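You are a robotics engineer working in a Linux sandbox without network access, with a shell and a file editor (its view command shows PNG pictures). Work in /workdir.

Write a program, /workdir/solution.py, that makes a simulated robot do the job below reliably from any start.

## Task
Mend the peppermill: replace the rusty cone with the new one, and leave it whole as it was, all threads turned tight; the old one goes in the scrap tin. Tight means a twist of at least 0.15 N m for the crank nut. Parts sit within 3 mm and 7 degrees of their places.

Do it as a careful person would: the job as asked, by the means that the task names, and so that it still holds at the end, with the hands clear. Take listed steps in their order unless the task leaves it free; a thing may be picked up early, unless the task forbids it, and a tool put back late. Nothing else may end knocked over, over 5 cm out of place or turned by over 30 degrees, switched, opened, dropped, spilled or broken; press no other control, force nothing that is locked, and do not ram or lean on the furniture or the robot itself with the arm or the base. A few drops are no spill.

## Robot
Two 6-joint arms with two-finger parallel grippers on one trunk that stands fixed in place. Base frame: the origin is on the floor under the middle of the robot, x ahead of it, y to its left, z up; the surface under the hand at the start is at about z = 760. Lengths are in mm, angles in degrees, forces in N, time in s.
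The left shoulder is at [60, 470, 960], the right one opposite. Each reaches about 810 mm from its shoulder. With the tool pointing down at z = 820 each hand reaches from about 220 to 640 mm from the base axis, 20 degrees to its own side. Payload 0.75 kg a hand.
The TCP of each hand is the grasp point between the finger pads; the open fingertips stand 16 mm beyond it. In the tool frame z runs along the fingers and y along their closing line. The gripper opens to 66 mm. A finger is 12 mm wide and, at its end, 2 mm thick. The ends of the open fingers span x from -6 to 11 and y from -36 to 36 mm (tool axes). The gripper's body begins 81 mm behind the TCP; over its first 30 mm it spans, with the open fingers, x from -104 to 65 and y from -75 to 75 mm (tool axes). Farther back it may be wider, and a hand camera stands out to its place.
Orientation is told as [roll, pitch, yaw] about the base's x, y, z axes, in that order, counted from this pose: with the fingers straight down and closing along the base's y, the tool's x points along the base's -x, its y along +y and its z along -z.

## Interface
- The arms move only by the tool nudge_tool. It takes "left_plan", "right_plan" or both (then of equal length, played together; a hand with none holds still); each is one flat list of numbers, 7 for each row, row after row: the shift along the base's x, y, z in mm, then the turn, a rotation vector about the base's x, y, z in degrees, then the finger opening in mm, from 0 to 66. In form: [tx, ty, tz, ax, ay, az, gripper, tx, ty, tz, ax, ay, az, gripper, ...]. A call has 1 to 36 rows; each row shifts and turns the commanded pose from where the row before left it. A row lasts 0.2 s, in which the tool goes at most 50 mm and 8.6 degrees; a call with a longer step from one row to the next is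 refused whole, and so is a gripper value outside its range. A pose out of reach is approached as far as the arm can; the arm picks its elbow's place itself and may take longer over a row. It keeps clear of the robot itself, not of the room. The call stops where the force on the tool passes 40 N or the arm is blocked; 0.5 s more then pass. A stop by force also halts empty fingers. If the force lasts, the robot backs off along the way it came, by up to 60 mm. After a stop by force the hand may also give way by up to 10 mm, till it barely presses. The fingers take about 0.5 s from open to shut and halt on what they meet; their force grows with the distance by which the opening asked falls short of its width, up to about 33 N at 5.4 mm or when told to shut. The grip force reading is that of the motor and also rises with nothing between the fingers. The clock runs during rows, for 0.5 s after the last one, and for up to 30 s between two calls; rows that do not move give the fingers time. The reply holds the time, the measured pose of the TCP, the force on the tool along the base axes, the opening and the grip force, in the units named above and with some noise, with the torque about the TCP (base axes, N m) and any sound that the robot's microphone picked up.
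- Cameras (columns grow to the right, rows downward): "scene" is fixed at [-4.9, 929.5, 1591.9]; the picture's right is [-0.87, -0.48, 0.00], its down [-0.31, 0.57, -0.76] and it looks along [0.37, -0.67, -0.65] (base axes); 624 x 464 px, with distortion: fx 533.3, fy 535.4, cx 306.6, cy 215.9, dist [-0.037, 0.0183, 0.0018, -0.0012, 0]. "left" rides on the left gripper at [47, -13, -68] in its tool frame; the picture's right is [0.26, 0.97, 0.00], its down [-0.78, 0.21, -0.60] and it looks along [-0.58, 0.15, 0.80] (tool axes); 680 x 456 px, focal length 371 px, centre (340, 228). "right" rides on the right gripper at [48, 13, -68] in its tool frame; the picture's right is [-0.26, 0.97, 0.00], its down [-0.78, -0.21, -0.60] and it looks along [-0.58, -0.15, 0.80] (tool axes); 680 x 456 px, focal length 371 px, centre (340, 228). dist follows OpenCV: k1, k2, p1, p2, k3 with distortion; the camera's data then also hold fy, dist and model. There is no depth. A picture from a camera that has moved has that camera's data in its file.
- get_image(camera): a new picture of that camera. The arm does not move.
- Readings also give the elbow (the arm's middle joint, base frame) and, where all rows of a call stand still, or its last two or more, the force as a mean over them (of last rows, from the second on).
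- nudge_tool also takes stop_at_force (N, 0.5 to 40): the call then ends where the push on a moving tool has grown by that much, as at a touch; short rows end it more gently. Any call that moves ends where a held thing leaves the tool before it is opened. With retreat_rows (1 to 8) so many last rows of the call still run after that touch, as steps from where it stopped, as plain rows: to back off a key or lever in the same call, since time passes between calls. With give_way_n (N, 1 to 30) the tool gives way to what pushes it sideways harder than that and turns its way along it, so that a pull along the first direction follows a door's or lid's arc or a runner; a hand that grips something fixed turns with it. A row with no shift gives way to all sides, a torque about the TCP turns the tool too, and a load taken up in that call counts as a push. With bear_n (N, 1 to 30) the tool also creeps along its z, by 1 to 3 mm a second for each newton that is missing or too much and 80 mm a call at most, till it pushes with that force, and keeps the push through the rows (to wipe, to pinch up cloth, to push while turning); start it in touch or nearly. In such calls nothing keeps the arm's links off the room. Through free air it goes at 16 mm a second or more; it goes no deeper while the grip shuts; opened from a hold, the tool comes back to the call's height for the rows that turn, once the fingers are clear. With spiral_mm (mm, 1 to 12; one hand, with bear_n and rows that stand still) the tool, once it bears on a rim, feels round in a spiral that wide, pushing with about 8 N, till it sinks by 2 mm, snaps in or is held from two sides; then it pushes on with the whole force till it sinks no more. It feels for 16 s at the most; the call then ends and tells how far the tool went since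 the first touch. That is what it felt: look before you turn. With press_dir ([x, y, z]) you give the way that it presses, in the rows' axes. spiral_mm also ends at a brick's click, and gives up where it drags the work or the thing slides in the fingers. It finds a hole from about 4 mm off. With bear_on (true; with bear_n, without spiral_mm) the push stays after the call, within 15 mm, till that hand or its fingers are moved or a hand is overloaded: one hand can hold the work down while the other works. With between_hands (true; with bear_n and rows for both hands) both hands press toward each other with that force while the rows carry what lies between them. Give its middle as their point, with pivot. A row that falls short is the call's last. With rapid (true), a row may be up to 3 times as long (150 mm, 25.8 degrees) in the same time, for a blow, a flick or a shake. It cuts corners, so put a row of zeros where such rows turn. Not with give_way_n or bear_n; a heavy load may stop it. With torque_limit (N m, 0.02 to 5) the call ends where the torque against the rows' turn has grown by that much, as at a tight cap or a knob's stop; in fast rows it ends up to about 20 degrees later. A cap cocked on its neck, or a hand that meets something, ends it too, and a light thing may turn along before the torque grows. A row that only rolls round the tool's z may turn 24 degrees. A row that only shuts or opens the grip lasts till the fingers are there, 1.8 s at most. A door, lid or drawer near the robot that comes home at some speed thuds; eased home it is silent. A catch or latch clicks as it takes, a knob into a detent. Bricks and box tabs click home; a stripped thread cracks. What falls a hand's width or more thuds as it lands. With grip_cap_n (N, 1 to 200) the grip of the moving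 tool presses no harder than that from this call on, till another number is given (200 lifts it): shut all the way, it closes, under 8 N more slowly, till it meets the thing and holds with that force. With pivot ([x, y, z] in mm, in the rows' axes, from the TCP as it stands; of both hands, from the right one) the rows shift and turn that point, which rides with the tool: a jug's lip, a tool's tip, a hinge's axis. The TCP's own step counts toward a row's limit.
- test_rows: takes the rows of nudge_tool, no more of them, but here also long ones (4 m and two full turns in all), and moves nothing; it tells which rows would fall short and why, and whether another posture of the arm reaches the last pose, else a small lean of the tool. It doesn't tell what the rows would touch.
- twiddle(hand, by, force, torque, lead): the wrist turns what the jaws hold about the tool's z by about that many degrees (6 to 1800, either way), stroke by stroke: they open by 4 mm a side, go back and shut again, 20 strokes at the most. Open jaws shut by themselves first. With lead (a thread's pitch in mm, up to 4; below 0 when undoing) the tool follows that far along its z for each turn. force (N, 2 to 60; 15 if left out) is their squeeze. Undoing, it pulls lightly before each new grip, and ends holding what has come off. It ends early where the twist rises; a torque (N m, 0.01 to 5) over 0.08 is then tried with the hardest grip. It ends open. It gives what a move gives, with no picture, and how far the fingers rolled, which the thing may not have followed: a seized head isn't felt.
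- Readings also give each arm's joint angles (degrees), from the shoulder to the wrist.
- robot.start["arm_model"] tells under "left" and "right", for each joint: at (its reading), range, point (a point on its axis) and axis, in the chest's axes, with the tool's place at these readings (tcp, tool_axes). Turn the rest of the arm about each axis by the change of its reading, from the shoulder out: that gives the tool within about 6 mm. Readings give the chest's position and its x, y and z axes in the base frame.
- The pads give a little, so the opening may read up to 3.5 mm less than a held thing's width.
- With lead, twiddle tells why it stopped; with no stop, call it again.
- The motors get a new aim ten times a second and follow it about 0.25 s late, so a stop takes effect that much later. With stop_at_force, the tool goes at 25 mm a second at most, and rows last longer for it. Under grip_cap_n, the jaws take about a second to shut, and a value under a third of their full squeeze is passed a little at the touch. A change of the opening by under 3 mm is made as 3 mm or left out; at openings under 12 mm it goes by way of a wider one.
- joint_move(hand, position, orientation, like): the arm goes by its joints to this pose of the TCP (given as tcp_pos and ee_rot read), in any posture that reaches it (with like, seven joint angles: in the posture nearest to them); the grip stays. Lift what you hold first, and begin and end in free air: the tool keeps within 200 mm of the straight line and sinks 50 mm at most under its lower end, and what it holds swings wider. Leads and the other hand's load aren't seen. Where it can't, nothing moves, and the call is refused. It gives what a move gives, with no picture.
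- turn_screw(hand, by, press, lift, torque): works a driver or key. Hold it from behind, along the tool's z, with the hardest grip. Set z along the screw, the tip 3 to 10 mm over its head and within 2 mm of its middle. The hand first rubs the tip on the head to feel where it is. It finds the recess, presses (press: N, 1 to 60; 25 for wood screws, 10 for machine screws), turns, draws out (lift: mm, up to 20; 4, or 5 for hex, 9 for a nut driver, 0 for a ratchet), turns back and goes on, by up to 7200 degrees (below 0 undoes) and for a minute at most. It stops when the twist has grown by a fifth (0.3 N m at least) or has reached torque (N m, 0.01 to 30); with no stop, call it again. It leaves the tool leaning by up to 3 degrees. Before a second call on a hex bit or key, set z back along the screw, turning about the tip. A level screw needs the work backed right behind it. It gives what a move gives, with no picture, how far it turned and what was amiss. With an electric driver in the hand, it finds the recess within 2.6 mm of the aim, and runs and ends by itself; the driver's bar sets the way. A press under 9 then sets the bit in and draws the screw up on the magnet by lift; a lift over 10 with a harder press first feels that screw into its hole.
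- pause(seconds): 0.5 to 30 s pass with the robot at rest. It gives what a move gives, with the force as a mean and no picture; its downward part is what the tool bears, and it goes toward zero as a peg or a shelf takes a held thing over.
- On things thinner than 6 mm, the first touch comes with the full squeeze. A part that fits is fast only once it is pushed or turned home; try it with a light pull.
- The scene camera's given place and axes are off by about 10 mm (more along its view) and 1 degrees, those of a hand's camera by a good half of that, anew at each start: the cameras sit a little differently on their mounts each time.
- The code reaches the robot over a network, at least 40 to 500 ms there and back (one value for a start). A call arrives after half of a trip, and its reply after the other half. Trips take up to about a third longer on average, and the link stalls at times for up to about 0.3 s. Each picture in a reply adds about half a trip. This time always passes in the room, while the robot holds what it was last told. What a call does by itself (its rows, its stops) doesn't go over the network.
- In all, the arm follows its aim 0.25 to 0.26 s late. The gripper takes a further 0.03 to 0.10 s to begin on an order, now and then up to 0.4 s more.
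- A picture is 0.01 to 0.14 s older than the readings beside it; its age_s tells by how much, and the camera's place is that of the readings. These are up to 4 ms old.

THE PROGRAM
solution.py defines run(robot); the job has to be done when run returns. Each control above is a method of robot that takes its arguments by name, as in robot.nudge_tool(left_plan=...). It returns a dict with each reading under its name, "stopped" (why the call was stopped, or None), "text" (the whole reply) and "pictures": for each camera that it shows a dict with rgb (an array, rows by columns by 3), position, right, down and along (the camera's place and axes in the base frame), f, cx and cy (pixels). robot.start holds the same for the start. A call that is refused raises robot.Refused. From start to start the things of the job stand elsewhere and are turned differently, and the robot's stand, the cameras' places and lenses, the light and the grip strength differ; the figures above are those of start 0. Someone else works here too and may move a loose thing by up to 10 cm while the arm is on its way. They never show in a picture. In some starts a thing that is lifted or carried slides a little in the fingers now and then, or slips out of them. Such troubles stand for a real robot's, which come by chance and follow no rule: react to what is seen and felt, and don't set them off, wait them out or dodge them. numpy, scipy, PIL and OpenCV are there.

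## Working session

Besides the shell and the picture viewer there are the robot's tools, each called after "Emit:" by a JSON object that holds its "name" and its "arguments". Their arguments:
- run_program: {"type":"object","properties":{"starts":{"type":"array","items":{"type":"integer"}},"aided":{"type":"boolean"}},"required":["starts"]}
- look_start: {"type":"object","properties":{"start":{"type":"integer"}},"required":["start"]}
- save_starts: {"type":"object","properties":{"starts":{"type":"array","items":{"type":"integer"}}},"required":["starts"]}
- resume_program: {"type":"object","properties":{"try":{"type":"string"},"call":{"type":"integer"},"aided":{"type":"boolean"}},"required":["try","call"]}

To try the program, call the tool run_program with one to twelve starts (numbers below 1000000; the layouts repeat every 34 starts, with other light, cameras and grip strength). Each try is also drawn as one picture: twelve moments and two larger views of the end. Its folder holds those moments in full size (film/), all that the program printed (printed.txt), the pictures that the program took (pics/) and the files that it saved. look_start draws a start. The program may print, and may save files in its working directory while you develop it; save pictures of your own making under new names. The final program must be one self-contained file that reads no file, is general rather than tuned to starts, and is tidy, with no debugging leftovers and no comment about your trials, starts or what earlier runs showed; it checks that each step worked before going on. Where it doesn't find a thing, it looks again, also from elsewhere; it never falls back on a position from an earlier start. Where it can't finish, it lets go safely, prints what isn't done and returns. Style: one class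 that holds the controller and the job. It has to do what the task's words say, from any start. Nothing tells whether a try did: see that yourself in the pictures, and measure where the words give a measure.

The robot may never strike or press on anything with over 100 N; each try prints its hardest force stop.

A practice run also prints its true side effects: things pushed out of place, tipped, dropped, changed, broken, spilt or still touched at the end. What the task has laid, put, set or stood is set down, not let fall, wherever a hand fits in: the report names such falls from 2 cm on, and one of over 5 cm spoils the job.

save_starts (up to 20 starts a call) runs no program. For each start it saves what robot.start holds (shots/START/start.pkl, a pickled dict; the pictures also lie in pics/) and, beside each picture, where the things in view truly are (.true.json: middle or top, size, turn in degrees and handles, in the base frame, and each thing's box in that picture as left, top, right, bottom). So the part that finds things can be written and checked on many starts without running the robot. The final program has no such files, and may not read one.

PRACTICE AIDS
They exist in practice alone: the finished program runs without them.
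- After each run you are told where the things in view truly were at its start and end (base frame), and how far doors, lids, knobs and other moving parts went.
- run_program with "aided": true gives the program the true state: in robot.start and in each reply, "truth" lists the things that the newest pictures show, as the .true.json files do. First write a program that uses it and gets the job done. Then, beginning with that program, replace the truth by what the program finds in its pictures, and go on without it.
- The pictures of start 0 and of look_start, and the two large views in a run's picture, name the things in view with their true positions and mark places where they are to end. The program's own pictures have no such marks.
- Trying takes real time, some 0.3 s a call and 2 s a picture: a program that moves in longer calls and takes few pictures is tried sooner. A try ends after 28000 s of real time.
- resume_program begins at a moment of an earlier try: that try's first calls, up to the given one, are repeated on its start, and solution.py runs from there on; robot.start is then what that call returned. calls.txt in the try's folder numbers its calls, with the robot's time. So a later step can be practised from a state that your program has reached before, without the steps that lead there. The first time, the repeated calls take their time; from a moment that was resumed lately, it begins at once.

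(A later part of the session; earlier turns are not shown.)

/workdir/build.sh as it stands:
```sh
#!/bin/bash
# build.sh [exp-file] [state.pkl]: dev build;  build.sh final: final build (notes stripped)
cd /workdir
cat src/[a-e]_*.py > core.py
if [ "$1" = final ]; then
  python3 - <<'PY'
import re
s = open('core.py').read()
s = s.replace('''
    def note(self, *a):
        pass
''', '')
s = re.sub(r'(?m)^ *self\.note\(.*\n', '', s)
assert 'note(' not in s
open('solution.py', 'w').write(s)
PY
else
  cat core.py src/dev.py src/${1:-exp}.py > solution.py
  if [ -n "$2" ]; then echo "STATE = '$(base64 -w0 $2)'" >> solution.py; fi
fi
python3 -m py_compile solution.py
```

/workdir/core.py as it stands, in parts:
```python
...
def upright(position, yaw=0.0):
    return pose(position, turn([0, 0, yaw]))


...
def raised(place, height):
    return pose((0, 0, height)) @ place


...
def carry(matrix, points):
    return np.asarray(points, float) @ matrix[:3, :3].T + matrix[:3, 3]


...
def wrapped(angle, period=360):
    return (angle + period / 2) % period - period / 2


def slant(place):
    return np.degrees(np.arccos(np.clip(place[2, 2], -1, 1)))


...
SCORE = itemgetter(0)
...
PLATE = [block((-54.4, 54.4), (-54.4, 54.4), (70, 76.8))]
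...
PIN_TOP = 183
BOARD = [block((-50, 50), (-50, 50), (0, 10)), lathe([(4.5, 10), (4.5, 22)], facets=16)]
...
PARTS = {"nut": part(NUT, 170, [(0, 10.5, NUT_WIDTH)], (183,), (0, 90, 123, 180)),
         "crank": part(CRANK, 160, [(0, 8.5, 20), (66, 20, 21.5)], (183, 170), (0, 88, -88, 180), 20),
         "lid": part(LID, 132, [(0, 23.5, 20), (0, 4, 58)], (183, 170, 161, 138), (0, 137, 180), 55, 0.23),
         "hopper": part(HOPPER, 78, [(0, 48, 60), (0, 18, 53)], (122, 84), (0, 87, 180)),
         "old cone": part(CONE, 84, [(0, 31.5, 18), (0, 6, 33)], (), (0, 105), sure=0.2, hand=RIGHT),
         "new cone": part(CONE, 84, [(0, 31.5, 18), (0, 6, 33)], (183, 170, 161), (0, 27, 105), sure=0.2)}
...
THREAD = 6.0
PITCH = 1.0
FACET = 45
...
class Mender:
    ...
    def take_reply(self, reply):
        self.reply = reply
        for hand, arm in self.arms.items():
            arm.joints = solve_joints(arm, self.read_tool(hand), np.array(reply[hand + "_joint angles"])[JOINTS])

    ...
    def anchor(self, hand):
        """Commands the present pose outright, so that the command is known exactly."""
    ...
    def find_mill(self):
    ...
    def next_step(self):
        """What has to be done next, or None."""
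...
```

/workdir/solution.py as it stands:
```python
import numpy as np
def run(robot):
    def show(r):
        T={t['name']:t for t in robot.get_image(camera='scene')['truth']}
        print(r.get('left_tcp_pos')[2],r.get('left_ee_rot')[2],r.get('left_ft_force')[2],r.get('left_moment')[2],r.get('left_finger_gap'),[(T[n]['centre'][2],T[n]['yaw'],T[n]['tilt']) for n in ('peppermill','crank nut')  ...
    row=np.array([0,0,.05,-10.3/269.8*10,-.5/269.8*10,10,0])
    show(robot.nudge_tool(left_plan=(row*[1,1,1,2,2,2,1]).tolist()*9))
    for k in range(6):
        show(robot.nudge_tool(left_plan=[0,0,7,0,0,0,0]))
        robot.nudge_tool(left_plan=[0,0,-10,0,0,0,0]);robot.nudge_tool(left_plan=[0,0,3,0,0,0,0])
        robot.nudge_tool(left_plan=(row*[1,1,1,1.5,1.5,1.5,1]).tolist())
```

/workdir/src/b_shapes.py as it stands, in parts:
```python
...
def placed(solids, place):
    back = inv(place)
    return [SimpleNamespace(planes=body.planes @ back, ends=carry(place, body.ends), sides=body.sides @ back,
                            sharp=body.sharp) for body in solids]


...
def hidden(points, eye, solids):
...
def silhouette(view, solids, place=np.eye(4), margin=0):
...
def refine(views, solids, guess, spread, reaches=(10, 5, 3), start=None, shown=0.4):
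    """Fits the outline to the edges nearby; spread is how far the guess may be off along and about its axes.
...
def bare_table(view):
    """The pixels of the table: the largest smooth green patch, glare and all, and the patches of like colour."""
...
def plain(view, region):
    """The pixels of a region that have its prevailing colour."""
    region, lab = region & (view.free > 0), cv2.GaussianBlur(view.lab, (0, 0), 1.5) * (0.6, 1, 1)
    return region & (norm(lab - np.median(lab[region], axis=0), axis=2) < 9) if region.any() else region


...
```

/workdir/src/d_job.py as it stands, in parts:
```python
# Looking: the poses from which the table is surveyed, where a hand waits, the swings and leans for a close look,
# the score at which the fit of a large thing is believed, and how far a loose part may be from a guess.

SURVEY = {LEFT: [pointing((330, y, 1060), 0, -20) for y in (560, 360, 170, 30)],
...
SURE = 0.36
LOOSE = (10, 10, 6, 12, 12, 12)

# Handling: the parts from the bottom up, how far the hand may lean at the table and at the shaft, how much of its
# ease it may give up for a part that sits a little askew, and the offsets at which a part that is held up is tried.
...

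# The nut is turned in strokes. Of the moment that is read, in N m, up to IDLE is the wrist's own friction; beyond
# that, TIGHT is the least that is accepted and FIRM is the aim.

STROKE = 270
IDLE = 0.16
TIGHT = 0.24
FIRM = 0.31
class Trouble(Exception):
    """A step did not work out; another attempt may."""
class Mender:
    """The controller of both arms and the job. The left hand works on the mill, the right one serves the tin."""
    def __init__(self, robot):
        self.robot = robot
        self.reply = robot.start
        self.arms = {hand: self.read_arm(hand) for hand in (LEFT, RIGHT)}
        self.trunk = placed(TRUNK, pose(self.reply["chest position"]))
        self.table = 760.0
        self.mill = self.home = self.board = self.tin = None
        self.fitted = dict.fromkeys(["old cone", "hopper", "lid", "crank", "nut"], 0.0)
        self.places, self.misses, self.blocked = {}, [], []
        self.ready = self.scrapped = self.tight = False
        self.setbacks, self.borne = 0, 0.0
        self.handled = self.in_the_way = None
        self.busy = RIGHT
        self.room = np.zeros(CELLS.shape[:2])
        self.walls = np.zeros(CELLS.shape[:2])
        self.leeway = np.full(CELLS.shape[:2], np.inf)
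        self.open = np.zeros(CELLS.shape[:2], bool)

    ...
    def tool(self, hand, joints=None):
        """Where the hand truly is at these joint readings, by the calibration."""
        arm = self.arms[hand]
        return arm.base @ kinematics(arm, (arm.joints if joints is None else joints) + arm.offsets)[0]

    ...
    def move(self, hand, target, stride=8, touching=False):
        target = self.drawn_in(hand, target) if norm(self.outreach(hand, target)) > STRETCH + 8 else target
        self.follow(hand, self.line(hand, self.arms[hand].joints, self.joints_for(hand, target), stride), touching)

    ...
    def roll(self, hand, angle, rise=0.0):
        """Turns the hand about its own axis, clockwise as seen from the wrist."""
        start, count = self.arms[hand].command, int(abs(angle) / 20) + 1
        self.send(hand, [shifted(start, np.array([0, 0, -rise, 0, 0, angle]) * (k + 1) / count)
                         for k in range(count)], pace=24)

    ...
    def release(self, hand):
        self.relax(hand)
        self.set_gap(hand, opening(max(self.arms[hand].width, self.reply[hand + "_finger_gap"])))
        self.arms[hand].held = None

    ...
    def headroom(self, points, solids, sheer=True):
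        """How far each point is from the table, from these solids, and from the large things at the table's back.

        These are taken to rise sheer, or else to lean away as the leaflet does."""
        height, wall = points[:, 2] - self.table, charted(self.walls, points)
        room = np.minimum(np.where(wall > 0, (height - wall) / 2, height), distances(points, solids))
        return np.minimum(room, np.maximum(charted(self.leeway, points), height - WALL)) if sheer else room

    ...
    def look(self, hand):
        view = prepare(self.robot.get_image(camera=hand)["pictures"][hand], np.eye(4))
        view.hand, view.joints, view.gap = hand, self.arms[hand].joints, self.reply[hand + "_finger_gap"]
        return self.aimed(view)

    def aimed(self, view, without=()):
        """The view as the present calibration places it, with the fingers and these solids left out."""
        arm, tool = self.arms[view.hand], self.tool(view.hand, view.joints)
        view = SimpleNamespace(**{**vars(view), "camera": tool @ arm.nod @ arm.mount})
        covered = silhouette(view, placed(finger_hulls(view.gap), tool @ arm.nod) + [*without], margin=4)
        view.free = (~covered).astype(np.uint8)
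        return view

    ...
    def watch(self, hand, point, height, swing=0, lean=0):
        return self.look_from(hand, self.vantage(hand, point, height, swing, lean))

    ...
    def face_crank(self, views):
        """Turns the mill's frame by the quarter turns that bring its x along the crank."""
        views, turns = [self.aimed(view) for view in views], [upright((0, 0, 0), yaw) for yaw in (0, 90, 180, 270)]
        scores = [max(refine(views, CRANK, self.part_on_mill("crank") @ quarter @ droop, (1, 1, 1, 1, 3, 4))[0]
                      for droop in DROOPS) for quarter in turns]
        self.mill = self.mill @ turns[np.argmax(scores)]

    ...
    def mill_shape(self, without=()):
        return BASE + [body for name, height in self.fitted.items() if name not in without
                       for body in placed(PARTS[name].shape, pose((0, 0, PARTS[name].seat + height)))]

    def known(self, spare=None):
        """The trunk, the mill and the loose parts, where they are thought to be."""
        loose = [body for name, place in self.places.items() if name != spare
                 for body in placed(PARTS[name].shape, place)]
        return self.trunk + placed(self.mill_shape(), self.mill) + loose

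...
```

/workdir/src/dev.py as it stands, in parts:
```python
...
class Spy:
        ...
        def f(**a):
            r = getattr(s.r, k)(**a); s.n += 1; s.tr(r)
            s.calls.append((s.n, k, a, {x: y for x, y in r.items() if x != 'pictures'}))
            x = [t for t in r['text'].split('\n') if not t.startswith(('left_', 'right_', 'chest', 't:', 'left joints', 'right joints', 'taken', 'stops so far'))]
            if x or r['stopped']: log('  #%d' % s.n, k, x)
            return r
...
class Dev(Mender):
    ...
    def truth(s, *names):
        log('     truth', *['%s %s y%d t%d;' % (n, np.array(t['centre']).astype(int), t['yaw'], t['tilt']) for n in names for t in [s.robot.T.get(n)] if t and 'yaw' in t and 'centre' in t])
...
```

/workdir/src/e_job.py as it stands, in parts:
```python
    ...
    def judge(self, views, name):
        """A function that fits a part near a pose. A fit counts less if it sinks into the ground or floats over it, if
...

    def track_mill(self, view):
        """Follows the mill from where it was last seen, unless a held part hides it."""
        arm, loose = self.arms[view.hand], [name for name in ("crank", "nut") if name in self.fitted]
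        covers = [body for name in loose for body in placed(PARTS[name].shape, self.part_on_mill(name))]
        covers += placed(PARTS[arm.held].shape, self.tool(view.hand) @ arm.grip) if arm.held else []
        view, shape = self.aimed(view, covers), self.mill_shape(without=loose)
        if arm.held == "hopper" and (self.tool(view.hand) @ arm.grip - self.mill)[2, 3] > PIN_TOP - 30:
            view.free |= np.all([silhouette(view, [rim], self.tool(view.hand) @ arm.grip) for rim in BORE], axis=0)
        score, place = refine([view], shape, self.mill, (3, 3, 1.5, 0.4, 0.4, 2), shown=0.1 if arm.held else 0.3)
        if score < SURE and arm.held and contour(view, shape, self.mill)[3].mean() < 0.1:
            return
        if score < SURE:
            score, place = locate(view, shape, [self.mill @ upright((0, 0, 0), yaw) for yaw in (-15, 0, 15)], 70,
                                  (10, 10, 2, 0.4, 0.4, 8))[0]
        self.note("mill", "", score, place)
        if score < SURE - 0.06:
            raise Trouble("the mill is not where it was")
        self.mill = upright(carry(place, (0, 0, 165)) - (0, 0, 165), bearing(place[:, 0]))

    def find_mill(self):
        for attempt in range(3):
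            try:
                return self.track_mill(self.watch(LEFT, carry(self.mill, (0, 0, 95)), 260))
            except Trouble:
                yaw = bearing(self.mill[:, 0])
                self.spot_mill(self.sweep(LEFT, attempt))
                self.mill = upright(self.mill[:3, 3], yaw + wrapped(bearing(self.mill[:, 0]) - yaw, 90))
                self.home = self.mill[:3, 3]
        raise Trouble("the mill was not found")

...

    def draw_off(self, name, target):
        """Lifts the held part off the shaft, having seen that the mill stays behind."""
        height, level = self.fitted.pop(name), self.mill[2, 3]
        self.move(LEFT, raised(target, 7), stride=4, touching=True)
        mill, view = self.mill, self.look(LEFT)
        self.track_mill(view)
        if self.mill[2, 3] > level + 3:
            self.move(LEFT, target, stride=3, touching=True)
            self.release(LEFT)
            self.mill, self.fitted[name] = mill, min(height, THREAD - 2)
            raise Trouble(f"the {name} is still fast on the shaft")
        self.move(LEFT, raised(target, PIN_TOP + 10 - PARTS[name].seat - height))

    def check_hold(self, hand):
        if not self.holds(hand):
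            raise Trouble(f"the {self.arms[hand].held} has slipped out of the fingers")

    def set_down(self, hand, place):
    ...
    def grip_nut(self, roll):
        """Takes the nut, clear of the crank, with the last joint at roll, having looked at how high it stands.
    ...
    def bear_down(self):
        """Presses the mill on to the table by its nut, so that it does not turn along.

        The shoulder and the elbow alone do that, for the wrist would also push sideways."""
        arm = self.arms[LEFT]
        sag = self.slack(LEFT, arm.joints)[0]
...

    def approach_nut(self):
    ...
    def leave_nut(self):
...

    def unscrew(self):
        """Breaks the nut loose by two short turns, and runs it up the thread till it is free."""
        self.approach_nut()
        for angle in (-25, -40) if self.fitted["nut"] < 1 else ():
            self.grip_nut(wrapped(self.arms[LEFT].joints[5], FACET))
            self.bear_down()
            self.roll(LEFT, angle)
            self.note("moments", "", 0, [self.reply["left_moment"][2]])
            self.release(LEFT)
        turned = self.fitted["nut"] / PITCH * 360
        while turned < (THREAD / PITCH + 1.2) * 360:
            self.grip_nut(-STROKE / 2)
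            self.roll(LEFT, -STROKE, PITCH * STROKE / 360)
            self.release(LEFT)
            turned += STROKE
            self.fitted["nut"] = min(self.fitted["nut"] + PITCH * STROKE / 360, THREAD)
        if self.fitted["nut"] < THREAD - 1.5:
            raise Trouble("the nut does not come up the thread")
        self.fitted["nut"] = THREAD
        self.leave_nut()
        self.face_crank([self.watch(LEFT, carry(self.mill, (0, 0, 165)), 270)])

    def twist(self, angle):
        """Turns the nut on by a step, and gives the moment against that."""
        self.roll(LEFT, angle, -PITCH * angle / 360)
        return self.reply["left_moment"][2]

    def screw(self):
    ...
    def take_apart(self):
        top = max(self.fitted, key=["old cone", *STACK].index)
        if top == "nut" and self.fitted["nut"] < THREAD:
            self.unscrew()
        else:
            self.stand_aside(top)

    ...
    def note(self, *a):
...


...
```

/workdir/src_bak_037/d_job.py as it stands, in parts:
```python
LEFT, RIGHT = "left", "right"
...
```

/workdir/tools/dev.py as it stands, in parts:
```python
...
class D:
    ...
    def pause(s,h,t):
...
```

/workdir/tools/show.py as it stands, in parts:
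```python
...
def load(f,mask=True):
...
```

View /workdir/v/a.png

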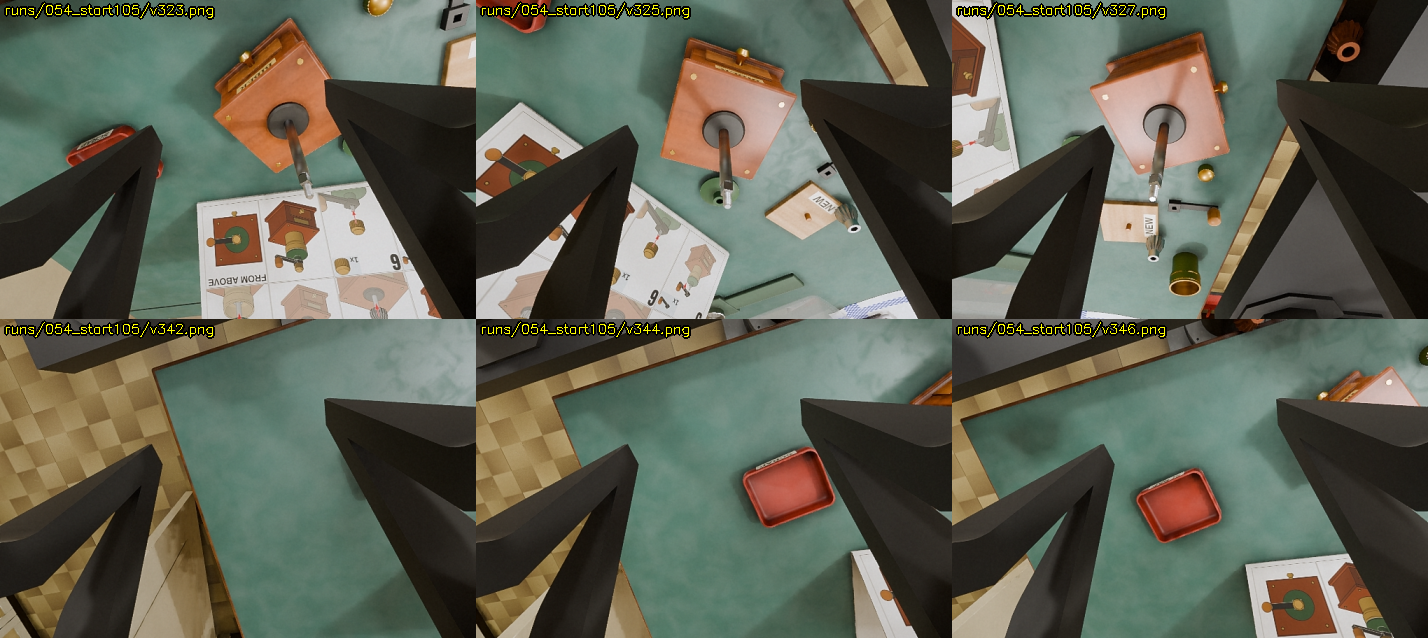

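```bash
cd /workdir && python3 - <<'E'
p='src/e_job.py'; s=open(p).read()
def rep(a,b):
    global s
    assert s.count(a)==1,a
    s=s.replace(a,b)
rep('''    def track_mill(self, view):
        """Follows the mill from where it was last seen, unless a held part hides it."""''','''    def track_mill(self, view, turns=(0,)):
        """Follows the mill from where it was last seen, trying these turns, unless a held part hides it."""''')
rep('''        score, place = refine([view], shape, self.mill, (3, 3, 1.5, 0.4, 0.4, 2), shown=0.1 if arm.held else 0.3)
''','''        score, place = max((refine([view], shape, self.mill @ upright((0, 0, 0), yaw), (3, 3, 1.5, 0.4, 0.4, 2),
                                   shown=0.1 if arm.held else 0.3) for yaw in turns), key=SCORE)
''')
rep('''self.watch(LEFT, carry(self.mill, (0, 0, 95)), 260))''','''self.watch(LEFT, carry(self.mill, (0, 0, 95)), 260), ANY_TURN)''')
old=s[s.index('    def unscrew(self):'):s.index('    def twist(self')]
rep(old,'''    def unscrew(self):
        """Breaks the nut loose by two short turns, and runs it up the thread.

        It stops with the stroke that frees the nut, for a free nut that is turned on the pin may bind there."""
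        self.approach_nut()
        left = (THREAD - self.fitted["nut"]) / PITCH * 360 + OVERRUN
        for angle in (25, 85) if self.fitted["nut"] < 1 else ():
            self.grip_nut(wrapped(self.arms[LEFT].joints[5], FACET))
            self.bear_down()
            self.roll(LEFT, -angle, PITCH * angle / 360)
            self.note("moments", "", 0, [self.reply["left_moment"][2]])
            self.release(LEFT)
            left -= angle
        for _ in range(round(left / STROKE + 0.3)):
            self.grip_nut(-STROKE / 2)
            self.roll(LEFT, -STROKE, PITCH * STROKE / 360)
            self.release(LEFT)
            self.fitted["nut"] = min(self.fitted["nut"] + PITCH * STROKE / 360, THREAD)
        if self.fitted["nut"] < THREAD - 1.5:
            raise Trouble("the nut does not come up the thread")
        self.fitted["nut"] = THREAD
        self.leave_nut()
        view = self.watch(LEFT, carry(self.mill, (0, 0, 165)), 270)
        self.track_mill(view, ANY_TURN)
        self.face_crank([view])

''')
open(p,'w').write(s)
p='src/d_job.py'; s=open(p).read()
rep('''# the score at which the fit of a large thing is believed, and how far a loose part may be from a guess.
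''','''# the score at which the fit of a large thing is believed, how far a loose part may be from a guess, and the turns
# at which the square mill is tried when it may have been pushed round.
''')
rep('''LOOSE = (10, 10, 6, 12, 12, 12)
''','''LOOSE = (10, 10, 6, 12, 12, 12)
ANY_TURN = range(-40, 50, 10)
''')
rep('''# The nut is turned in strokes. Of the moment that is read, in N m, up to IDLE is the wrist's own friction; beyond
# that, TIGHT is the least that is accepted and FIRM is the aim.

STROKE = 270
''','''# The nut is turned in strokes, and undone by OVERRUN past the thread's end. Of the moment that is read, in N m, up
# to IDLE is the wrist's own friction; beyond that, TIGHT is the least that is accepted and FIRM is the aim.

STROKE = 270
OVERRUN = 110
''')
open(p,'w').write(s)
E
./build.sh; cat > /tmp/t6.py <<'E'
import sys,re; sys.path[:0]=['/workdir','/workdir/tools']
from show import *
def oldjudge(self, views, name):
    part, board = PARTS[name], [] if self.board is None else placed(BOARD[:1], self.board)
    grounds = np.array([plain(view, silhouette(view, board)) | bare_table(view) & (name != "new cone") for view in views])
    supports = self.trunk + board + placed(PLATE, self.mill)
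    def fit(start, spread=LOOSE):
        score, place = refine(views, part.shape, start, spread)
        inside = np.array([silhouette(view, part.shape, place) & (view.free > 0) for view in views])
        height = self.headroom(carry(place, part.corners), supports, False).min()
        afloat = max(abs(height - 4) - 8, 0) + 0.4 * abs(height) * (name == "nut")
        return score * (inside & ~grounds).sum() / (inside.sum() + 1) / (1 + (afloat / 5) ** 2), place
    return fit
out=[]
for R in sorted(glob.glob('/workdir/runs/0[45][0-9]_start*/')):
    if int(R.split('/')[-2][:3])<40 or '054_start114' in R: continue
    try: L=open(R+'log.txt').read()
    except: continue
    S=sorted((int(f.split('_')[-1][:-4]),f) for f in glob.glob(R+'state_*.pkl'))
    ex={}
    for n,tag,name,s in re.findall(r'#(\d+) (hover|examine) (.+?) ([\d.]+) \[',L):
        n=int(n)
        if tag=='examine': ex[name]=n; continue
        if float(s)<PARTS[name].sure or name not in ex or n-ex[name]>5: continue
        try:
            p=pickle.load(open(R+'v%03d.pkl'%n,'rb'))['places'][name]
            if slant(p)<8 and 'cone' not in name and n%3: continue
            ns=sorted(k for k in range(ex[name]-4,ex[name]+1) if glob.glob(R+'v%03d.png'%k))[-2:]
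            vs=[load(R+'v%03d.png'%k) for k in ns]
            m = Mender.__new__(Mender); m.__dict__.update(pickle.load(open([f for k,f in S if k<=n][-1],'rb'))[0])
        except Exception as e: continue
        d=vs[-1].d; m.mill,m.places,m.fitted=d['mill'],d['places'],d['fitted']
        points=carry(p, PARTS[name].corners[::3]); others=m.known(spare=name)
        vs=[m.aimed(v,[b for b in others if hidden(points,v.camera[:3,3],[b]).any()]) for v in vs]
        a=oldjudge(m,vs,name)(p,(3,3,2,2,2,6))[0]; b=m.judge(vs,name)(p,(3,3,2,2,2,6))[0]
        out.append((name,a,b))
        if b<.9*a: print(R[-14:],n,name,'%.2f %.2f'%(a,b),slant(p).round())
for name in PARTS:
    x=np.array([o[1:] for o in out if o[0]==name]); print(name,len(x),np.percentile(x,[0,5,50],axis=0).T.ravel())
E
time python3 /tmp/t6.py
```

```text
s/040_start66/ 653 lid 0.12 0.05 180.0
s/041_start42/ 454 new cone 0.44 0.35 104.0
nut 16 [0.47 0.47 0.64 0.47 0.47 0.64]
crank 26 [0.4  0.41 0.49 0.4  0.41 0.49]
lid 28 [0.12 0.22 0.54 0.05 0.22 0.54]
hopper 19 [0.39 0.4  0.49 0.39 0.4  0.49]
old cone 57 [0.3  0.32 0.4  0.28 0.3  0.38]
new cone 91 [0.25 0.27 0.33 0.25 0.27 0.33]
real	1m12.907s
user	1m12.234s
sys	0m0.830s
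```

```bash
cd /workdir && cat src/exp4.py src/exp2.py src/exp.py; cat > src/exp5.py <<'E'
def exp(m, L):
    m.take_reply(m.robot.pause(seconds=0.5))
    m.arms[L].gap = 40.0; m.busy = L; m.arms[L].width = 24
    m.anchor(L); m.anchor('right')
    m.fitted['nut'] = 5.4
    m.leave_nut(); m.find_mill(); m.fitted['nut'] = THREAD
    m.truth('peppermill', 'crank nut')
    step = m.next_step()
    while 'crank' in m.fitted and m.setbacks < 4:
        try: step(); step = m.next_step()
        except Trouble as t:
            m.note('trouble', str(t), 0, None); m.setbacks += 1; step = m.recover
        m.truth('peppermill', 'crank nut')
E
./build.sh exp5 runs/054_start110/state_50.pkl
```

```text
def exp(m, L):
    rng = np.random.default_rng(7)
    m.take_reply(m.robot.start); m.arms[LEFT].gap = OPEN; m.anchor(LEFT)
    grasps = m.grasps
    force = SimpleNamespace(on=False)
    def g(hand, name, place, holds):
        out = grasps(hand, name, place, holds)
        if force.on and 150 > slant(place) > 60:
            out = [x for x in grasping_round(name, place) if 0.3 < abs(x[2, 1]) < 0.88 and slant(place @ x) > 155]
            out = [out[k] for k in rng.permutation(len(out))]
        return out
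    m.grasps = g
    m.setbacks = 0
    m.places['nut'] = upright((276, 500, m.table))
    for k in range(11):
        force.on = k < 7
        try:
            m.find(LEFT, 'nut')
            if slant(m.places['nut']) < 8: log('UPRIGHT after', k); break
            m.pick(LEFT, 'nut'); log('   closing line to axis', m.arms[LEFT].grip[1, 2].round(2), 'lean', round(180 - slant(m.arms[LEFT].grip)))
            force.on = False
            m.park(LEFT)
        except Trouble as t: log('TROUBLE', t); m.recover()
    m.withdraw()
def exp(m, L):
    import os
    m.setbacks = 0
    if 'new cone' in m.fitted and 'crank' in m.places and m.handled == 'crank' and m.fitted.get('lid') is not None and m.robot.n == 469: m.fitted.pop('lid')
    m.survey = m.recover
    stop = m.next_step
    def nxt():
        s = stop()
        return None if m.handled in m.fitted and m.handled != 'lid' else s
    m.next_step = nxt
    m.mend(); m.truth(*m.robot.T); m.save('end')
def exp(m, L):
    m.mend(); m.truth(*m.robot.T); m.save('end')
```

Emit:
{"name": "resume_program", "arguments": {"try": "054_start110", "call": 163, "aided": true}}

```text
start 110: the program ran to its end; ended at 390 s after 29 calls; force stops 4, the hardest at 57 N; side effects: sm crank is still touched; sm nut is still touched; picture: runs/059_start110/film.png
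truly, at the start (base frame, mm): peppermill middle [451.0, 99.0, 851.0], turned -114.0 degrees; new cone middle [501.0, 260.0, 789.0], turned 127.0 degrees; brass hopper middle [456.0, 97.0, 868.0], turned -114.0 degrees; hopper lid middle [456.0, 97.0, 906.0], turned -114.0 degrees; mill crank middle [443.0, 66.0, 938.0], turned -114.0 degrees; crank nut middle [456.0, 97.0, 940.0], turned -114.0 degrees; scrap top [517.0, -203.0, 764.0], turned -90.0 degrees; spares board middle [466.0, 270.0, 771.0], turned -78.0 degrees; scrap tin middle [517.0, -203.0, 772.0], turned -90.0 degrees
truly, at the end (base frame, mm): peppermill middle [348.0, 280.0, 851.0], turned -102.0 degrees; new cone middle [519.0, 289.0, 789.0], turned 81.0 degrees; brass hopper middle [353.0, 280.0, 868.0], turned -102.0 degrees; hopper lid middle [354.0, 279.0, 906.0], turned -101.0 degrees; mill crank middle [344.0, 246.0, 935.0], turned -106.0 degrees; crank nut middle [354.0, 279.0, 946.0], turned 34.0 degrees; scrap top [517.0, -203.0, 764.0], turned -90.0 degrees; spares board middle [503.0, 322.0, 771.0], turned -124.0 degrees; scrap tin middle [517.0, -203.0, 772.0], turned -90.0 degrees
```

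```bash
cd /workdir && grep -v '^== saved' runs/059_start110/log.txt | cut -c1-150
```

```text
#57 mill  0.51 [-2.3  5.1 -0.1 -0.1  0.1  3.3]
     truth peppermill [448 104 851] y-111 t0; crank nut [454 102 946] y21 t0;
#60 mill  0.73 [-0.3 -0.1 -0.2 -0.   0.2  0.1]
#67 closed nut 0.00 err [-1.6  1.4 -2.9  0.7  0.5 -0.2] F [-4.2, 3.1, -0.3] gap 21.3
#69 mill  0.70 [-2.4  1.5  0.7 -0.   0.2  0.5]
#71 grip nut 0.58 [-0.  -0.2 -0.9  0.1 -0.7  0.1]
  #72 nudge_tool ['stopped in row 5 (left hand): the force on the tool passed its limit at 40 N (the readings are from after the stop); the commanded 
#73 TROUBLE stopped in row 5 (left hand): the force on the tool passed its limit at 40 N (the readings are from after the stop); the commanded pose is
     truth peppermill [429 137 851] y-110 t0; crank nut [434 135 946] y26 t0;
  #74 nudge_tool ['stopped in row 10 (left hand): the force on the tool passed its limit at 46 N (the readings are from after the stop); the commanded
#75 TROUBLE stopped in row 10 (left hand): the force on the tool passed its limit at 46 N (the readings are from after the stop); the commanded pose i
     truth peppermill [348 280 851] y-102 t0; crank nut [354 279 946] y35 t0;
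  #76 nudge_tool ['stopped in row 5 (left hand): the force on the tool passed its limit at 46 N (the readings are from after the stop); the commanded 
#77 TROUBLE stopped in row 5 (left hand): the force on the tool passed its limit at 46 N (the readings are from after the stop); the commanded pose is
     truth peppermill [348 280 851] y-102 t0; crank nut [354 279 946] y35 t0;
  #78 nudge_tool ['stopped in row 5 (left hand): the force on the tool passed its limit at 57 N (the readings are from after the stop); the commanded 
#79 TROUBLE stopped in row 5 (left hand): the force on the tool passed its limit at 57 N (the readings are from after the stop); the commanded pose is
     truth peppermill [348 280 851] y-102 t0; crank nut [354 279 946] y34 t0;
```

```bash
cd /workdir && cat > /tmp/t7.py <<'E'
import pickle,numpy as np,glob,re
np.set_printoptions(suppress=True,precision=1,linewidth=200)
def rows(R):
    L=open(R+'log.txt').read(); C={n:(k,a,r) for n,k,a,r in pickle.load(open(R+'calls.pkl','rb'))}
    for n,name,err in re.findall(r'#(\d+) closed (.+?) 0.00 err \[(.*?)\]',L):
        n=int(n)
        if not re.search(r'#%d mill'%(n+2),L): continue
        z=[C[k][2]['left_tcp_pos'][2] for k in (n,n+1,n+3)]; F=[C[k][2]['left_ft_force'][2] for k in (n,n+1,n+3)]
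        e=float(err.split()[2])
        yield name,[e,z[1]-z[0],z[1]-z[0]+e,z[2]-z[0]+e,F[1],F[2]]
print(list(rows('runs/059_start110/')))
out={}
for R in sorted(glob.glob('runs/0[45][0-9]_start*/')):
    if '059' in R: continue
    try:
        for name,r in rows(R): out.setdefault(name,[]).append(r)
    except Exception as e: pass
for k,v in out.items(): print(k,len(v)); print(np.percentile(v,[0,5,50,95,100],axis=0).T)
E
python3 /tmp/t7.py
```

```text
[('nut', [-2.9, 1.1000000000000227, -1.7999999999999772, 14.200000000000022, -7.7, -10.4])]
nut 52
[[-2.8 -1.9 -0.5  1.4  1.8]
 [ 2.   2.6  6.1  9.7 11.4]
 [ 2.5  3.2  5.6  8.9 10.2]
 [11.9 13.2 15.  18.7 21.3]
 [-5.7 -5.2 -4.1 -2.7 -1.7]
 [-6.  -5.5 -4.4 -1.6  2. ]]
crank 52
[[-2.9 -2.1 -0.7  2.   5.3]
 [ 0.1  1.7  4.   8.2 11.4]
 [ 0.8  1.4  3.6  7.6 10.9]
 [25.8 28.1 30.4 33.7 34.7]
 [-8.9 -8.3 -6.6 -1.6 -0.5]
 [-6.1 -5.6 -4.6 -3.6 -3. ]]
lid 52
[[-1.9 -1.8 -0.3  1.3  1.7]
 [ 1.1  2.7  5.1  7.6  8.4]
 [ 2.3  2.8  4.5  6.4  8.2]
 [55.1 56.4 58.4 60.5 62.7]
 [-7.1 -6.6 -5.  -3.  -0.2]
 [-6.7 -5.8 -5.  -4.  -2.6]]
hopper 56
[[ -2.8  -1.9  -0.6   1.4   1.7]
 [  0.8   2.5   4.    6.4   7.3]
 [  1.5   2.1   3.6   6.1   7.5]
 [ 58.5 108.9 111.5 114.6 115.4]
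 [ -6.9  -6.5  -5.5  -3.5  -1.3]
 [ -7.4  -7.   -5.7  -2.8   0.2]]
old cone 53
[[ -0.3  -0.1   0.7   1.3   1.8]
 [  1.2   2.    3.3   4.9   5.7]
 [  1.9   2.6   3.9   5.6   6.4]
 [100.5 103.8 105.4 108.1 109.2]
 [ -6.8  -6.6  -5.6  -3.5  -2. ]
 [-12.3  -6.2  -5.4  -4.1  -3.4]]
```

```bash
cd /workdir && python3 - <<'E'
p='src/e_job.py'; s=open(p).read()
def rep(a,b):
    global s
    assert s.count(a)==1,a
    s=s.replace(a,b)
old=s[s.index('    def draw_off('):s.index('    def check_hold(')]
rep(old,'''    def draw_off(self, name, target):
        """Lifts the held part off the shaft. If the mill comes along with the nut, it is set down again."""
        height, hung = self.fitted.pop(name), inv(self.tool(LEFT)) @ self.mill
        self.move(LEFT, raised(target, 7), stride=4, touching=True)
        self.move(LEFT, raised(target, PIN_TOP + 10 - PARTS[name].seat - height), touching=name == "nut")
        if name == "nut":
            view, shape = self.look(LEFT), self.mill_shape(without=["crank"])
            stayed, came = (refine([view], shape, place, (3, 3, 1.5, 1.5, 1.5, 3))[0]
                            for place in (self.mill, self.tool(LEFT) @ hung))
            self.note("moments", "", 0, [stayed, came])
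            if came > stayed + 0.05:
                self.move(LEFT, target, stride=3, touching=True)
                self.release(LEFT)
                self.fitted[name], self.unscrewed = height, False
                raise Trouble("the nut is still fast on the thread")

''')
rep('''        for _ in range(round(left / STROKE + 0.3)):
''','''        for _ in range(max(round(left / STROKE), 1)):
''')
rep('''        self.fitted["nut"] = THREAD
        self.leave_nut()
''','''        self.fitted["nut"], self.unscrewed = THREAD, True
        self.leave_nut()
''')
rep('''if top == "nut" and self.fitted["nut"] < THREAD:''','''if top == "nut" and not self.unscrewed:''')
open(p,'w').write(s)
p='src/d_job.py'; s=open(p).read()
rep('self.ready = self.scrapped = self.tight = False','self.ready = self.unscrewed = self.scrapped = self.tight = False')
open(p,'w').write(s)
p='src/exp5.py'; s=open(p).read()
rep("m.fitted['nut'] = THREAD","m.fitted['nut'] = THREAD; m.unscrewed = True")
open(p,'w').write(s)
E
./build.sh exp5 runs/054_start110/state_50.pkl; cat > /tmp/t8.py <<'E'
import sys,re; sys.path[:0]=['/workdir','/workdir/tools']
from show import *
out=[]
for R in sorted(glob.glob('/workdir/runs/0[45][0-9]_start*/')):
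    try:
        L=open(R+'log.txt').read(); n=int(re.search(r'#(\d+) closed nut',L)[1])
        if not re.search(r'#%d mill'%(n+2),L): continue
        v=load(R+'v%03d.png'%(n+4)); d=v.d
        C={k:r for k,_,_,r in pickle.load(open(R+'calls.pkl','rb'))}
        m = Mender.__new__(Mender); m.__dict__.update(pickle.load(open(sorted(glob.glob(R+'state_*'))[0],'rb'))[0])
    except Exception as e: continue
    m.take_reply(C[n]); mill=pickle.load(open(R+'v%03d.pkl'%(n+2),'rb'))['mill']; hung=inv(m.tool(LEFT))@mill; m.fitted=d['fitted']
    shape=m.mill_shape(without=['crank'])
    r=[refine([v],shape,p,(3,3,1.5,1.5,1.5,3))[0] for p in (mill,d['tool']@hung)]
    out.append(r)
    if r[1]>r[0]-.15: print(R,np.round(r,2))
out=np.array(out); print(len(out),np.percentile(out,[0,5,50,95,100],axis=0).T)
E
python3 /tmp/t8.py
```

```text
/workdir/runs/059_start110/ [0.15 0.49]
53 [[0.15 0.41 0.47 0.49 0.5 ]
 [0.08 0.12 0.18 0.22 0.49]]
```

```bash
cd /workdir && sed -i 's/, touching=name == "nut")/)/; s/                self.move(LEFT, target, stride=3, touching=True)/                self.move(LEFT, raised(target, -2), stride=3, touching=True)/' src/e_job.py && grep -n 'raised(target, -2)' src/e_job.py && ./build.sh exp5 runs/054_start110/state_50.pkl
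```

```text
368:                self.move(LEFT, raised(target, -2), stride=3, touching=True)
```

Emit:
{"name": "resume_program", "arguments": {"try": "054_start110", "call": 163, "aided": true}}

```text
start 110: the program ran to its end; ended at 505 s after 98 calls; force stops 0; side effects: none; picture: runs/060_start110/film.png
truly, at the start (base frame, mm): peppermill middle [451.0, 99.0, 851.0], turned -114.0 degrees; new cone middle [501.0, 260.0, 789.0], turned 127.0 degrees; brass hopper middle [456.0, 97.0, 868.0], turned -114.0 degrees; hopper lid middle [456.0, 97.0, 906.0], turned -114.0 degrees; mill crank middle [443.0, 66.0, 938.0], turned -114.0 degrees; crank nut middle [456.0, 97.0, 940.0], turned -114.0 degrees; scrap top [517.0, -203.0, 764.0], turned -90.0 degrees; spares board middle [466.0, 270.0, 771.0], turned -78.0 degrees; scrap tin middle [517.0, -203.0, 772.0], turned -90.0 degrees
truly, at the end (base frame, mm): mill crank middle [373.0, 375.0, 777.0], turned 28.0 degrees; crank nut middle [356.0, 279.0, 770.0], turned -56.0 degrees; scrap top [517.0, -203.0, 764.0], turned -90.0 degrees; spares board middle [466.0, 270.0, 771.0], turned -78.0 degrees; scrap tin middle [517.0, -203.0, 772.0], turned -90.0 degrees
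```

```bash
cd /workdir && grep -v '^== saved' runs/060_start110/log.txt | cut -c1-150
```

```text
#57 mill  0.51 [-2.5  5.2 -0.  -0.1  0.1  3.3]
     truth peppermill [448 104 851] y-111 t0; crank nut [454 102 946] y21 t0;
#60 mill  0.70 [-0.5 -0.2 -0.1 -0.1  0.2 -0. ]
#69 closed nut 0.00 err [-0.1  0.1 -2.3  0.3 -0.2 -0.2] F [9.8, -9.1, 5.1] gap 21.3
#72 moments 0.00 24 48
#75 TROUBLE the nut is still fast on the thread
     truth peppermill [449 102 851] y-109 t0; crank nut [455 100 946] y23 t0;
#79 mill  0.51 [ 0.6 -2.   0.2 -0.2  0.1  1.1]
#81 shaft nut 0.65 [-0.1 -0.5  5.2  0.7 -0.5 -0. ]
#81 mill  0.53 [-0.4 -1.1  0.1 -0.3  0.1  0.1]
#81 shaft nut 0.66 [-0.  -0.4  5.2  0.5 -0.5 -0. ]
     truth peppermill [449 102 851] y-109 t0; crank nut [455 100 946] y23 t0;
#84 mill  0.73 [-0.6 -0.7 -0.2 -0.2  0.3 -0.1]
#89 mill  0.65 [-0.2 -0.7 -0.4 -0.4 -0.   0.2]
#89 shaft nut 0.51 [ 0.  -0.4  6.3  1.4  0.2 -0. ]
#99 nut  6.26 err [-0.  -0.1 -2.6 -0.2  0.   0.3] F [8.4, -8.0, 2.2] gap 21.3
#106 mill  0.63 [-0.6 -1.   0.5 -0.2  0.2 -0.2]
     truth peppermill [449 102 851] y-110 t0; crank nut [455 100 946] y-68 t0;
#109 mill  0.73 [-0.6 -0.4 -0.1 -0.2  0.3 -0.1]
#116 closed nut 0.00 err [ 0.4 -1.1 -0.7 -0.3 -0.3 -0. ] F [9.9, -10.2, 1.0] gap 21.3
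#119 moments 0.00 46 14
#120 grip nut 0.55 [-0.5 -0.2 -0.1  0.9  0.1 -0.1]
#122 grip nut 0.50 [ 0.2 -0.  -0.2 -0.7 -0.1 -0. ]
#125 down nut 0.00 err [ 0.9 -0.2  0.1 -0.1 -0.1 -0.1] F [-0.2, 1.2, 10.1] gap 21.3
     truth peppermill [449 102 851] y-110 t0; crank nut [356 279 770] y-56 t0;
#131 mill  0.71 [-0.7  0.2 -0.2 -0.   0.1  0. ]
#137 closed crank 0.00 err [ 0.4  0.4 -1.2 -0.1  0.2  0.2] F [6.7, -6.6, 2.6] gap 19.4
#140 grip crank 0.53 [ 0.  -0.6  0.9  9.4 -4.3  0.2]
#142 grip crank 0.57 [ 0.6  0.4 -0.9  0.2 -0.6 -0.1]
#145 down crank 0.00 err [ 1.9 -0.1  0.9  0.  -0.5  0.2] F [-0.7, -0.1, 10.4] gap 19.4
     truth peppermill [448 103 851] y-110 t0; crank nut [356 279 770] y-56 t0;
```

```bash
cd /workdir; cat runs/0{35,37,38,39,40,43,44,45,46,47,53}_start*/printed.txt 2>/dev/null | grep -i 'setback' | grep -v inject | cut -c1-90 | sort | uniq -c | sort -rn | head -30; grep -c . /dev/null; for f in runs/0{35,37,38,39,40,43,44,47,53,54}_start*/log.txt; do grep -B3 -A1 "leaves\|left the\|slipped\|is gone\|no longer" $f | grep -v saved | grep "nudge_tool.*\(left the\|leaves\|slip\|gone\)" | cut -c1-140 | sed "s|^|${f:5:12}|" ; done | head -30
```

```text
     44 Setback: the hand cannot get at the nut.
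     35 Setback: the hopper was not found.
     28 Setback: the crank was not found.
     26 Setback: the new cone was not found.
     22 Setback: a pose was out of reach.
     18 Setback: the hand cannot get at the new cone.
     13 Setback: the fingers met something on their way to the crank.
     10 Setback: the mill is not where it was.
      9 Setback: stopped in row 5 (left hand): the held thing left the tool; the commanded pose is
      6 Setback: the hand cannot get at the crank.
      5 Setback: the old cone is not where it was.
      4 Setback: the lid is not where it was.
      4 Setback: the hopper is not where it was.
      4 Setback: stopped in row 6 (left hand): the held thing left the tool; the commanded pose is
      4 Setback: stopped in row 4 (left hand): the held thing left the tool; the commanded pose is
      4 Setback: stopped in row 17 (left hand): the held thing left the tool; the commanded pose i
      3 Setback: the nut is not where it was.
      3 Setback: the hand cannot reach into the tin.
      2 Setback: the old cone has slipped out of the fingers.
      2 Setback: the crank lies askew in the fingers.
      2 Setback: stopped in row 7 (right hand): the held thing left the tool; the commanded pose i
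      2 Setback: stopped in row 3 (left hand): the held thing left the tool; the commanded pose is
      1 Setback: the nut is not on its seat.
      1 Setback: the new cone is not where it was.
      1 Setback: the new cone is not on its seat.
      1 Setback: the lid was not found.
      1 Setback: the hand cannot get at the old cone.
      1 Setback: the crank is not where it was.
      1 Setback: stopped in row 8 (left hand): the held thing left the tool; the commanded pose is
      1 Setback: stopped in row 5 (right hand): the held thing left the tool; the commanded pose i
0
035_start18/  #367 nudge_tool ['stopped in row 4 (left hand): the held thing left the tool; the commanded pose is now the measured one']
035_start18/  #460 nudge_tool ['stopped in row 5 (left hand): the held thing left the tool; the commanded pose is now the measured one']
037_start27/  #545 nudge_tool ['heard: thud', 'stopped in row 6 (left hand): the held thing left the tool; the commanded pose is now the measured one']
037_start28/  #368 nudge_tool ['stopped in row 6 (left hand): the held thing left the tool; the commanded pose is now the measured one']
037_start30/  #449 nudge_tool ['stopped in row 3 (left hand): the held thing left the tool; the commanded pose is now the measured one']
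038_start22/  #235 nudge_tool ['stopped in row 22 (left hand): the held thing left the tool; the commanded pose is now the measured one']
038_start22/  #447 nudge_tool ['stopped in row 7 (right hand): the held thing left the tool; the commanded pose is now the measured one']
038_start31/  #270 nudge_tool ['stopped in row 5 (left hand): the held thing left the tool; the commanded pose is now the measured one']
038_start33/  #204 nudge_tool ['heard: thud', 'stopped in row 17 (left hand): the held thing left the tool; the commanded pose is now the measured one']
039_start39/  #658 nudge_tool ['stopped in row 5 (left hand): the held thing left the tool; the commanded pose is now the measured one']
039_start63/  #482 nudge_tool ['stopped in row 5 (left hand): the held thing left the tool; the commanded pose is now the measured one']
040_start35/  #299 nudge_tool ['stopped in row 5 (right hand): the held thing left the tool; the commanded pose is now the measured one']
040_start66/  #663 nudge_tool ['stopped in row 4 (left hand): the held thing left the tool; the commanded pose is now the measured one']
043_start109  #267 nudge_tool ['stopped in row 8 (left hand): the held thing left the tool; the commanded pose is now the measured one']
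044_start111  #410 nudge_tool ['stopped in row 5 (left hand): the held thing left the tool; the commanded pose is now the measured one']
044_start111  #473 nudge_tool ['stopped in row 5 (left hand): the held thing left the tool; the commanded pose is now the measured one']
044_start112  #452 nudge_tool ['stopped in row 6 (left hand): the held thing left the tool; the commanded pose is now the measured one']
044_start117  #288 nudge_tool ['stopped in row 14 (left hand): the held thing left the tool; the commanded pose is now the measured one']
044_start117  #376 nudge_tool ['stopped in row 7 (right hand): the held thing left the tool; the commanded pose is now the measured one']
044_start117  #835 nudge_tool ['stopped in row 2 (left hand): the held thing left the tool; the commanded pose is now the measured one']
044_start119  #480 nudge_tool ['stopped in row 4 (left hand): the held thing left the tool; the commanded pose is now the measured one']
044_start121  #69 nudge_tool ['stopped in row 3 (left hand): the held thing left the tool; the commanded pose is now the measured one']
053_start112  #381 nudge_tool ['stopped in row 5 (left hand): the held thing left the tool; the commanded pose is now the measured one']
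053_start112  #408 nudge_tool ['stopped in row 4 (left hand): the held thing left the tool; the commanded pose is now the measured one']
053_start137  #361 nudge_tool ['stopped in row 4 (right hand): the held thing left the tool; the commanded pose is now the measured one']
054_start106  #504 nudge_tool ['stopped in row 5 (left hand): the held thing left the tool; the commanded pose is now the measured one']
054_start108  #297 nudge_tool ['stopped in row 8 (left hand): the held thing left the tool; the commanded pose is now the measured one']
```

```bash
cd /workdir && python3 - <<'E'
import re,glob,pickle,numpy as np
for f in sorted(glob.glob('runs/0[345][0-9]_start*/log.txt')):
    R=f[:-7]; L=open(f).read()
    for mm in re.finditer(r"#(\d+) nudge_tool \[(.*?)stopped in row (\d+) \((\w+) hand\): the held thing left",L):
        n=int(mm[1]); before=L[:mm.start()]
        c=re.findall(r'#(\d+) closed (.+?) 0.00',before)
        if not c: continue
        cn,name=c[-1]; cn=int(cn)
        try: C={k:(a,r) for k,_,a,r in pickle.load(open(R+'calls.pkl','rb'))}
        except: continue
        if cn not in C: continue
        p0=np.array(C[cn][1][mm[4]+'_tcp_pos']); p1=np.array(C[n][1][mm[4]+'_tcp_pos'])
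        after=re.findall(r'examine %s [\d.]+ \[(.*?)\] yaw \S+ tilt (\d+)'%name,L[mm.end():])[:1]
        print(R[5:-1],name,'shaft' if p0[2]>860 else 'table','calls',n-cn,'moved',np.round(p1-p0).astype(int),'dt %.1f'%(C[n][1]['t']-C[cn][1]['t']),'thud' in mm[2],after and after[0][1])
E
```

```text
032_start10 new cone table calls 3 moved [ -2   3 152] dt 5.0 True 47
035_start18 new cone table calls 3 moved [ -1   0 102] dt 4.5 False 2
035_start18 lid table calls 1 moved [ 0 -1 16] dt 2.5 False 0
037_start27 nut table calls 3 moved [ -9   6 170] dt 4.6 True 3
037_start28 new cone table calls 3 moved [ -3   2 155] dt 5.1 False 115
037_start30 hopper table calls 5 moved [-3 60 25] dt 6.9 False 86
038_start22 crank shaft calls 5 moved [ -29  162 -128] dt 11.1 False 79
038_start22 old cone table calls 3 moved [ 150 -125   42] dt 4.9 False 124
038_start31 hopper shaft calls 3 moved [ -1   1 112] dt 5.1 False 0
038_start33 nut shaft calls 5 moved [-128   60 -112] dt 7.9 True 1
039_start39 nut table calls 1 moved [-1  1 17] dt 2.3 False 2
039_start63 crank table calls 1 moved [-3  3 16] dt 2.4 False 1
040_start35 old cone table calls 3 moved [ 45 -44  48] dt 4.7 False 94
040_start66 lid table calls 3 moved [ -4   0 108] dt 5.2 False 179
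043_start109 hopper shaft calls 3 moved [-1  1 62] dt 4.4 False 0
044_start111 hopper table calls 3 moved [  1   3 134] dt 4.7 False 72
044_start111 hopper table calls 3 moved [ 7  4 32] dt 4.2 False 85
044_start112 crank table calls 3 moved [  0   3 170] dt 4.3 False 111
044_start117 hopper shaft calls 3 moved [ -1   1 110] dt 6.2 False 0
044_start117 old cone table calls 3 moved [113 -88  48] dt 4.3 False 105
044_start117 nut table calls 230 moved [ 102 -123  186] dt 349.9 False []
044_start119 crank table calls 3 moved [ -2   4 115] dt 4.0 False 1
044_start121 new cone table calls 5 moved [-110   -4   13] dt 8.3 False 2
053_start112 new cone table calls 3 moved [ -5   3 121] dt 5.1 False 2
053_start112 new cone table calls 3 moved [ -1   1 116] dt 5.1 False 109
053_start137 old cone table calls 3 moved [ 60 -37  45] dt 5.4 False 102
054_start106 new cone table calls 1 moved [ 1  0 22] dt 1.7 False 102
054_start108 hopper shaft calls 3 moved [-1  2 59] dt 4.2 False 0
```

```bash
cd /workdir && ./build.sh final && python3 tools/lint.py; wc -l solution.py; cp solution.py final_061.py; rm -rf src_bak_061; cp -r src src_bak_061; grep -n -i 'note\|debug\|start [0-9]\|trial\|truth' solution.py
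```

```text
blank runs [] lines 1821
1821 solution.py
1763:        """Stands aside what the hand still holds and lifts it clear; notes where a part that slipped out was lost."""
```

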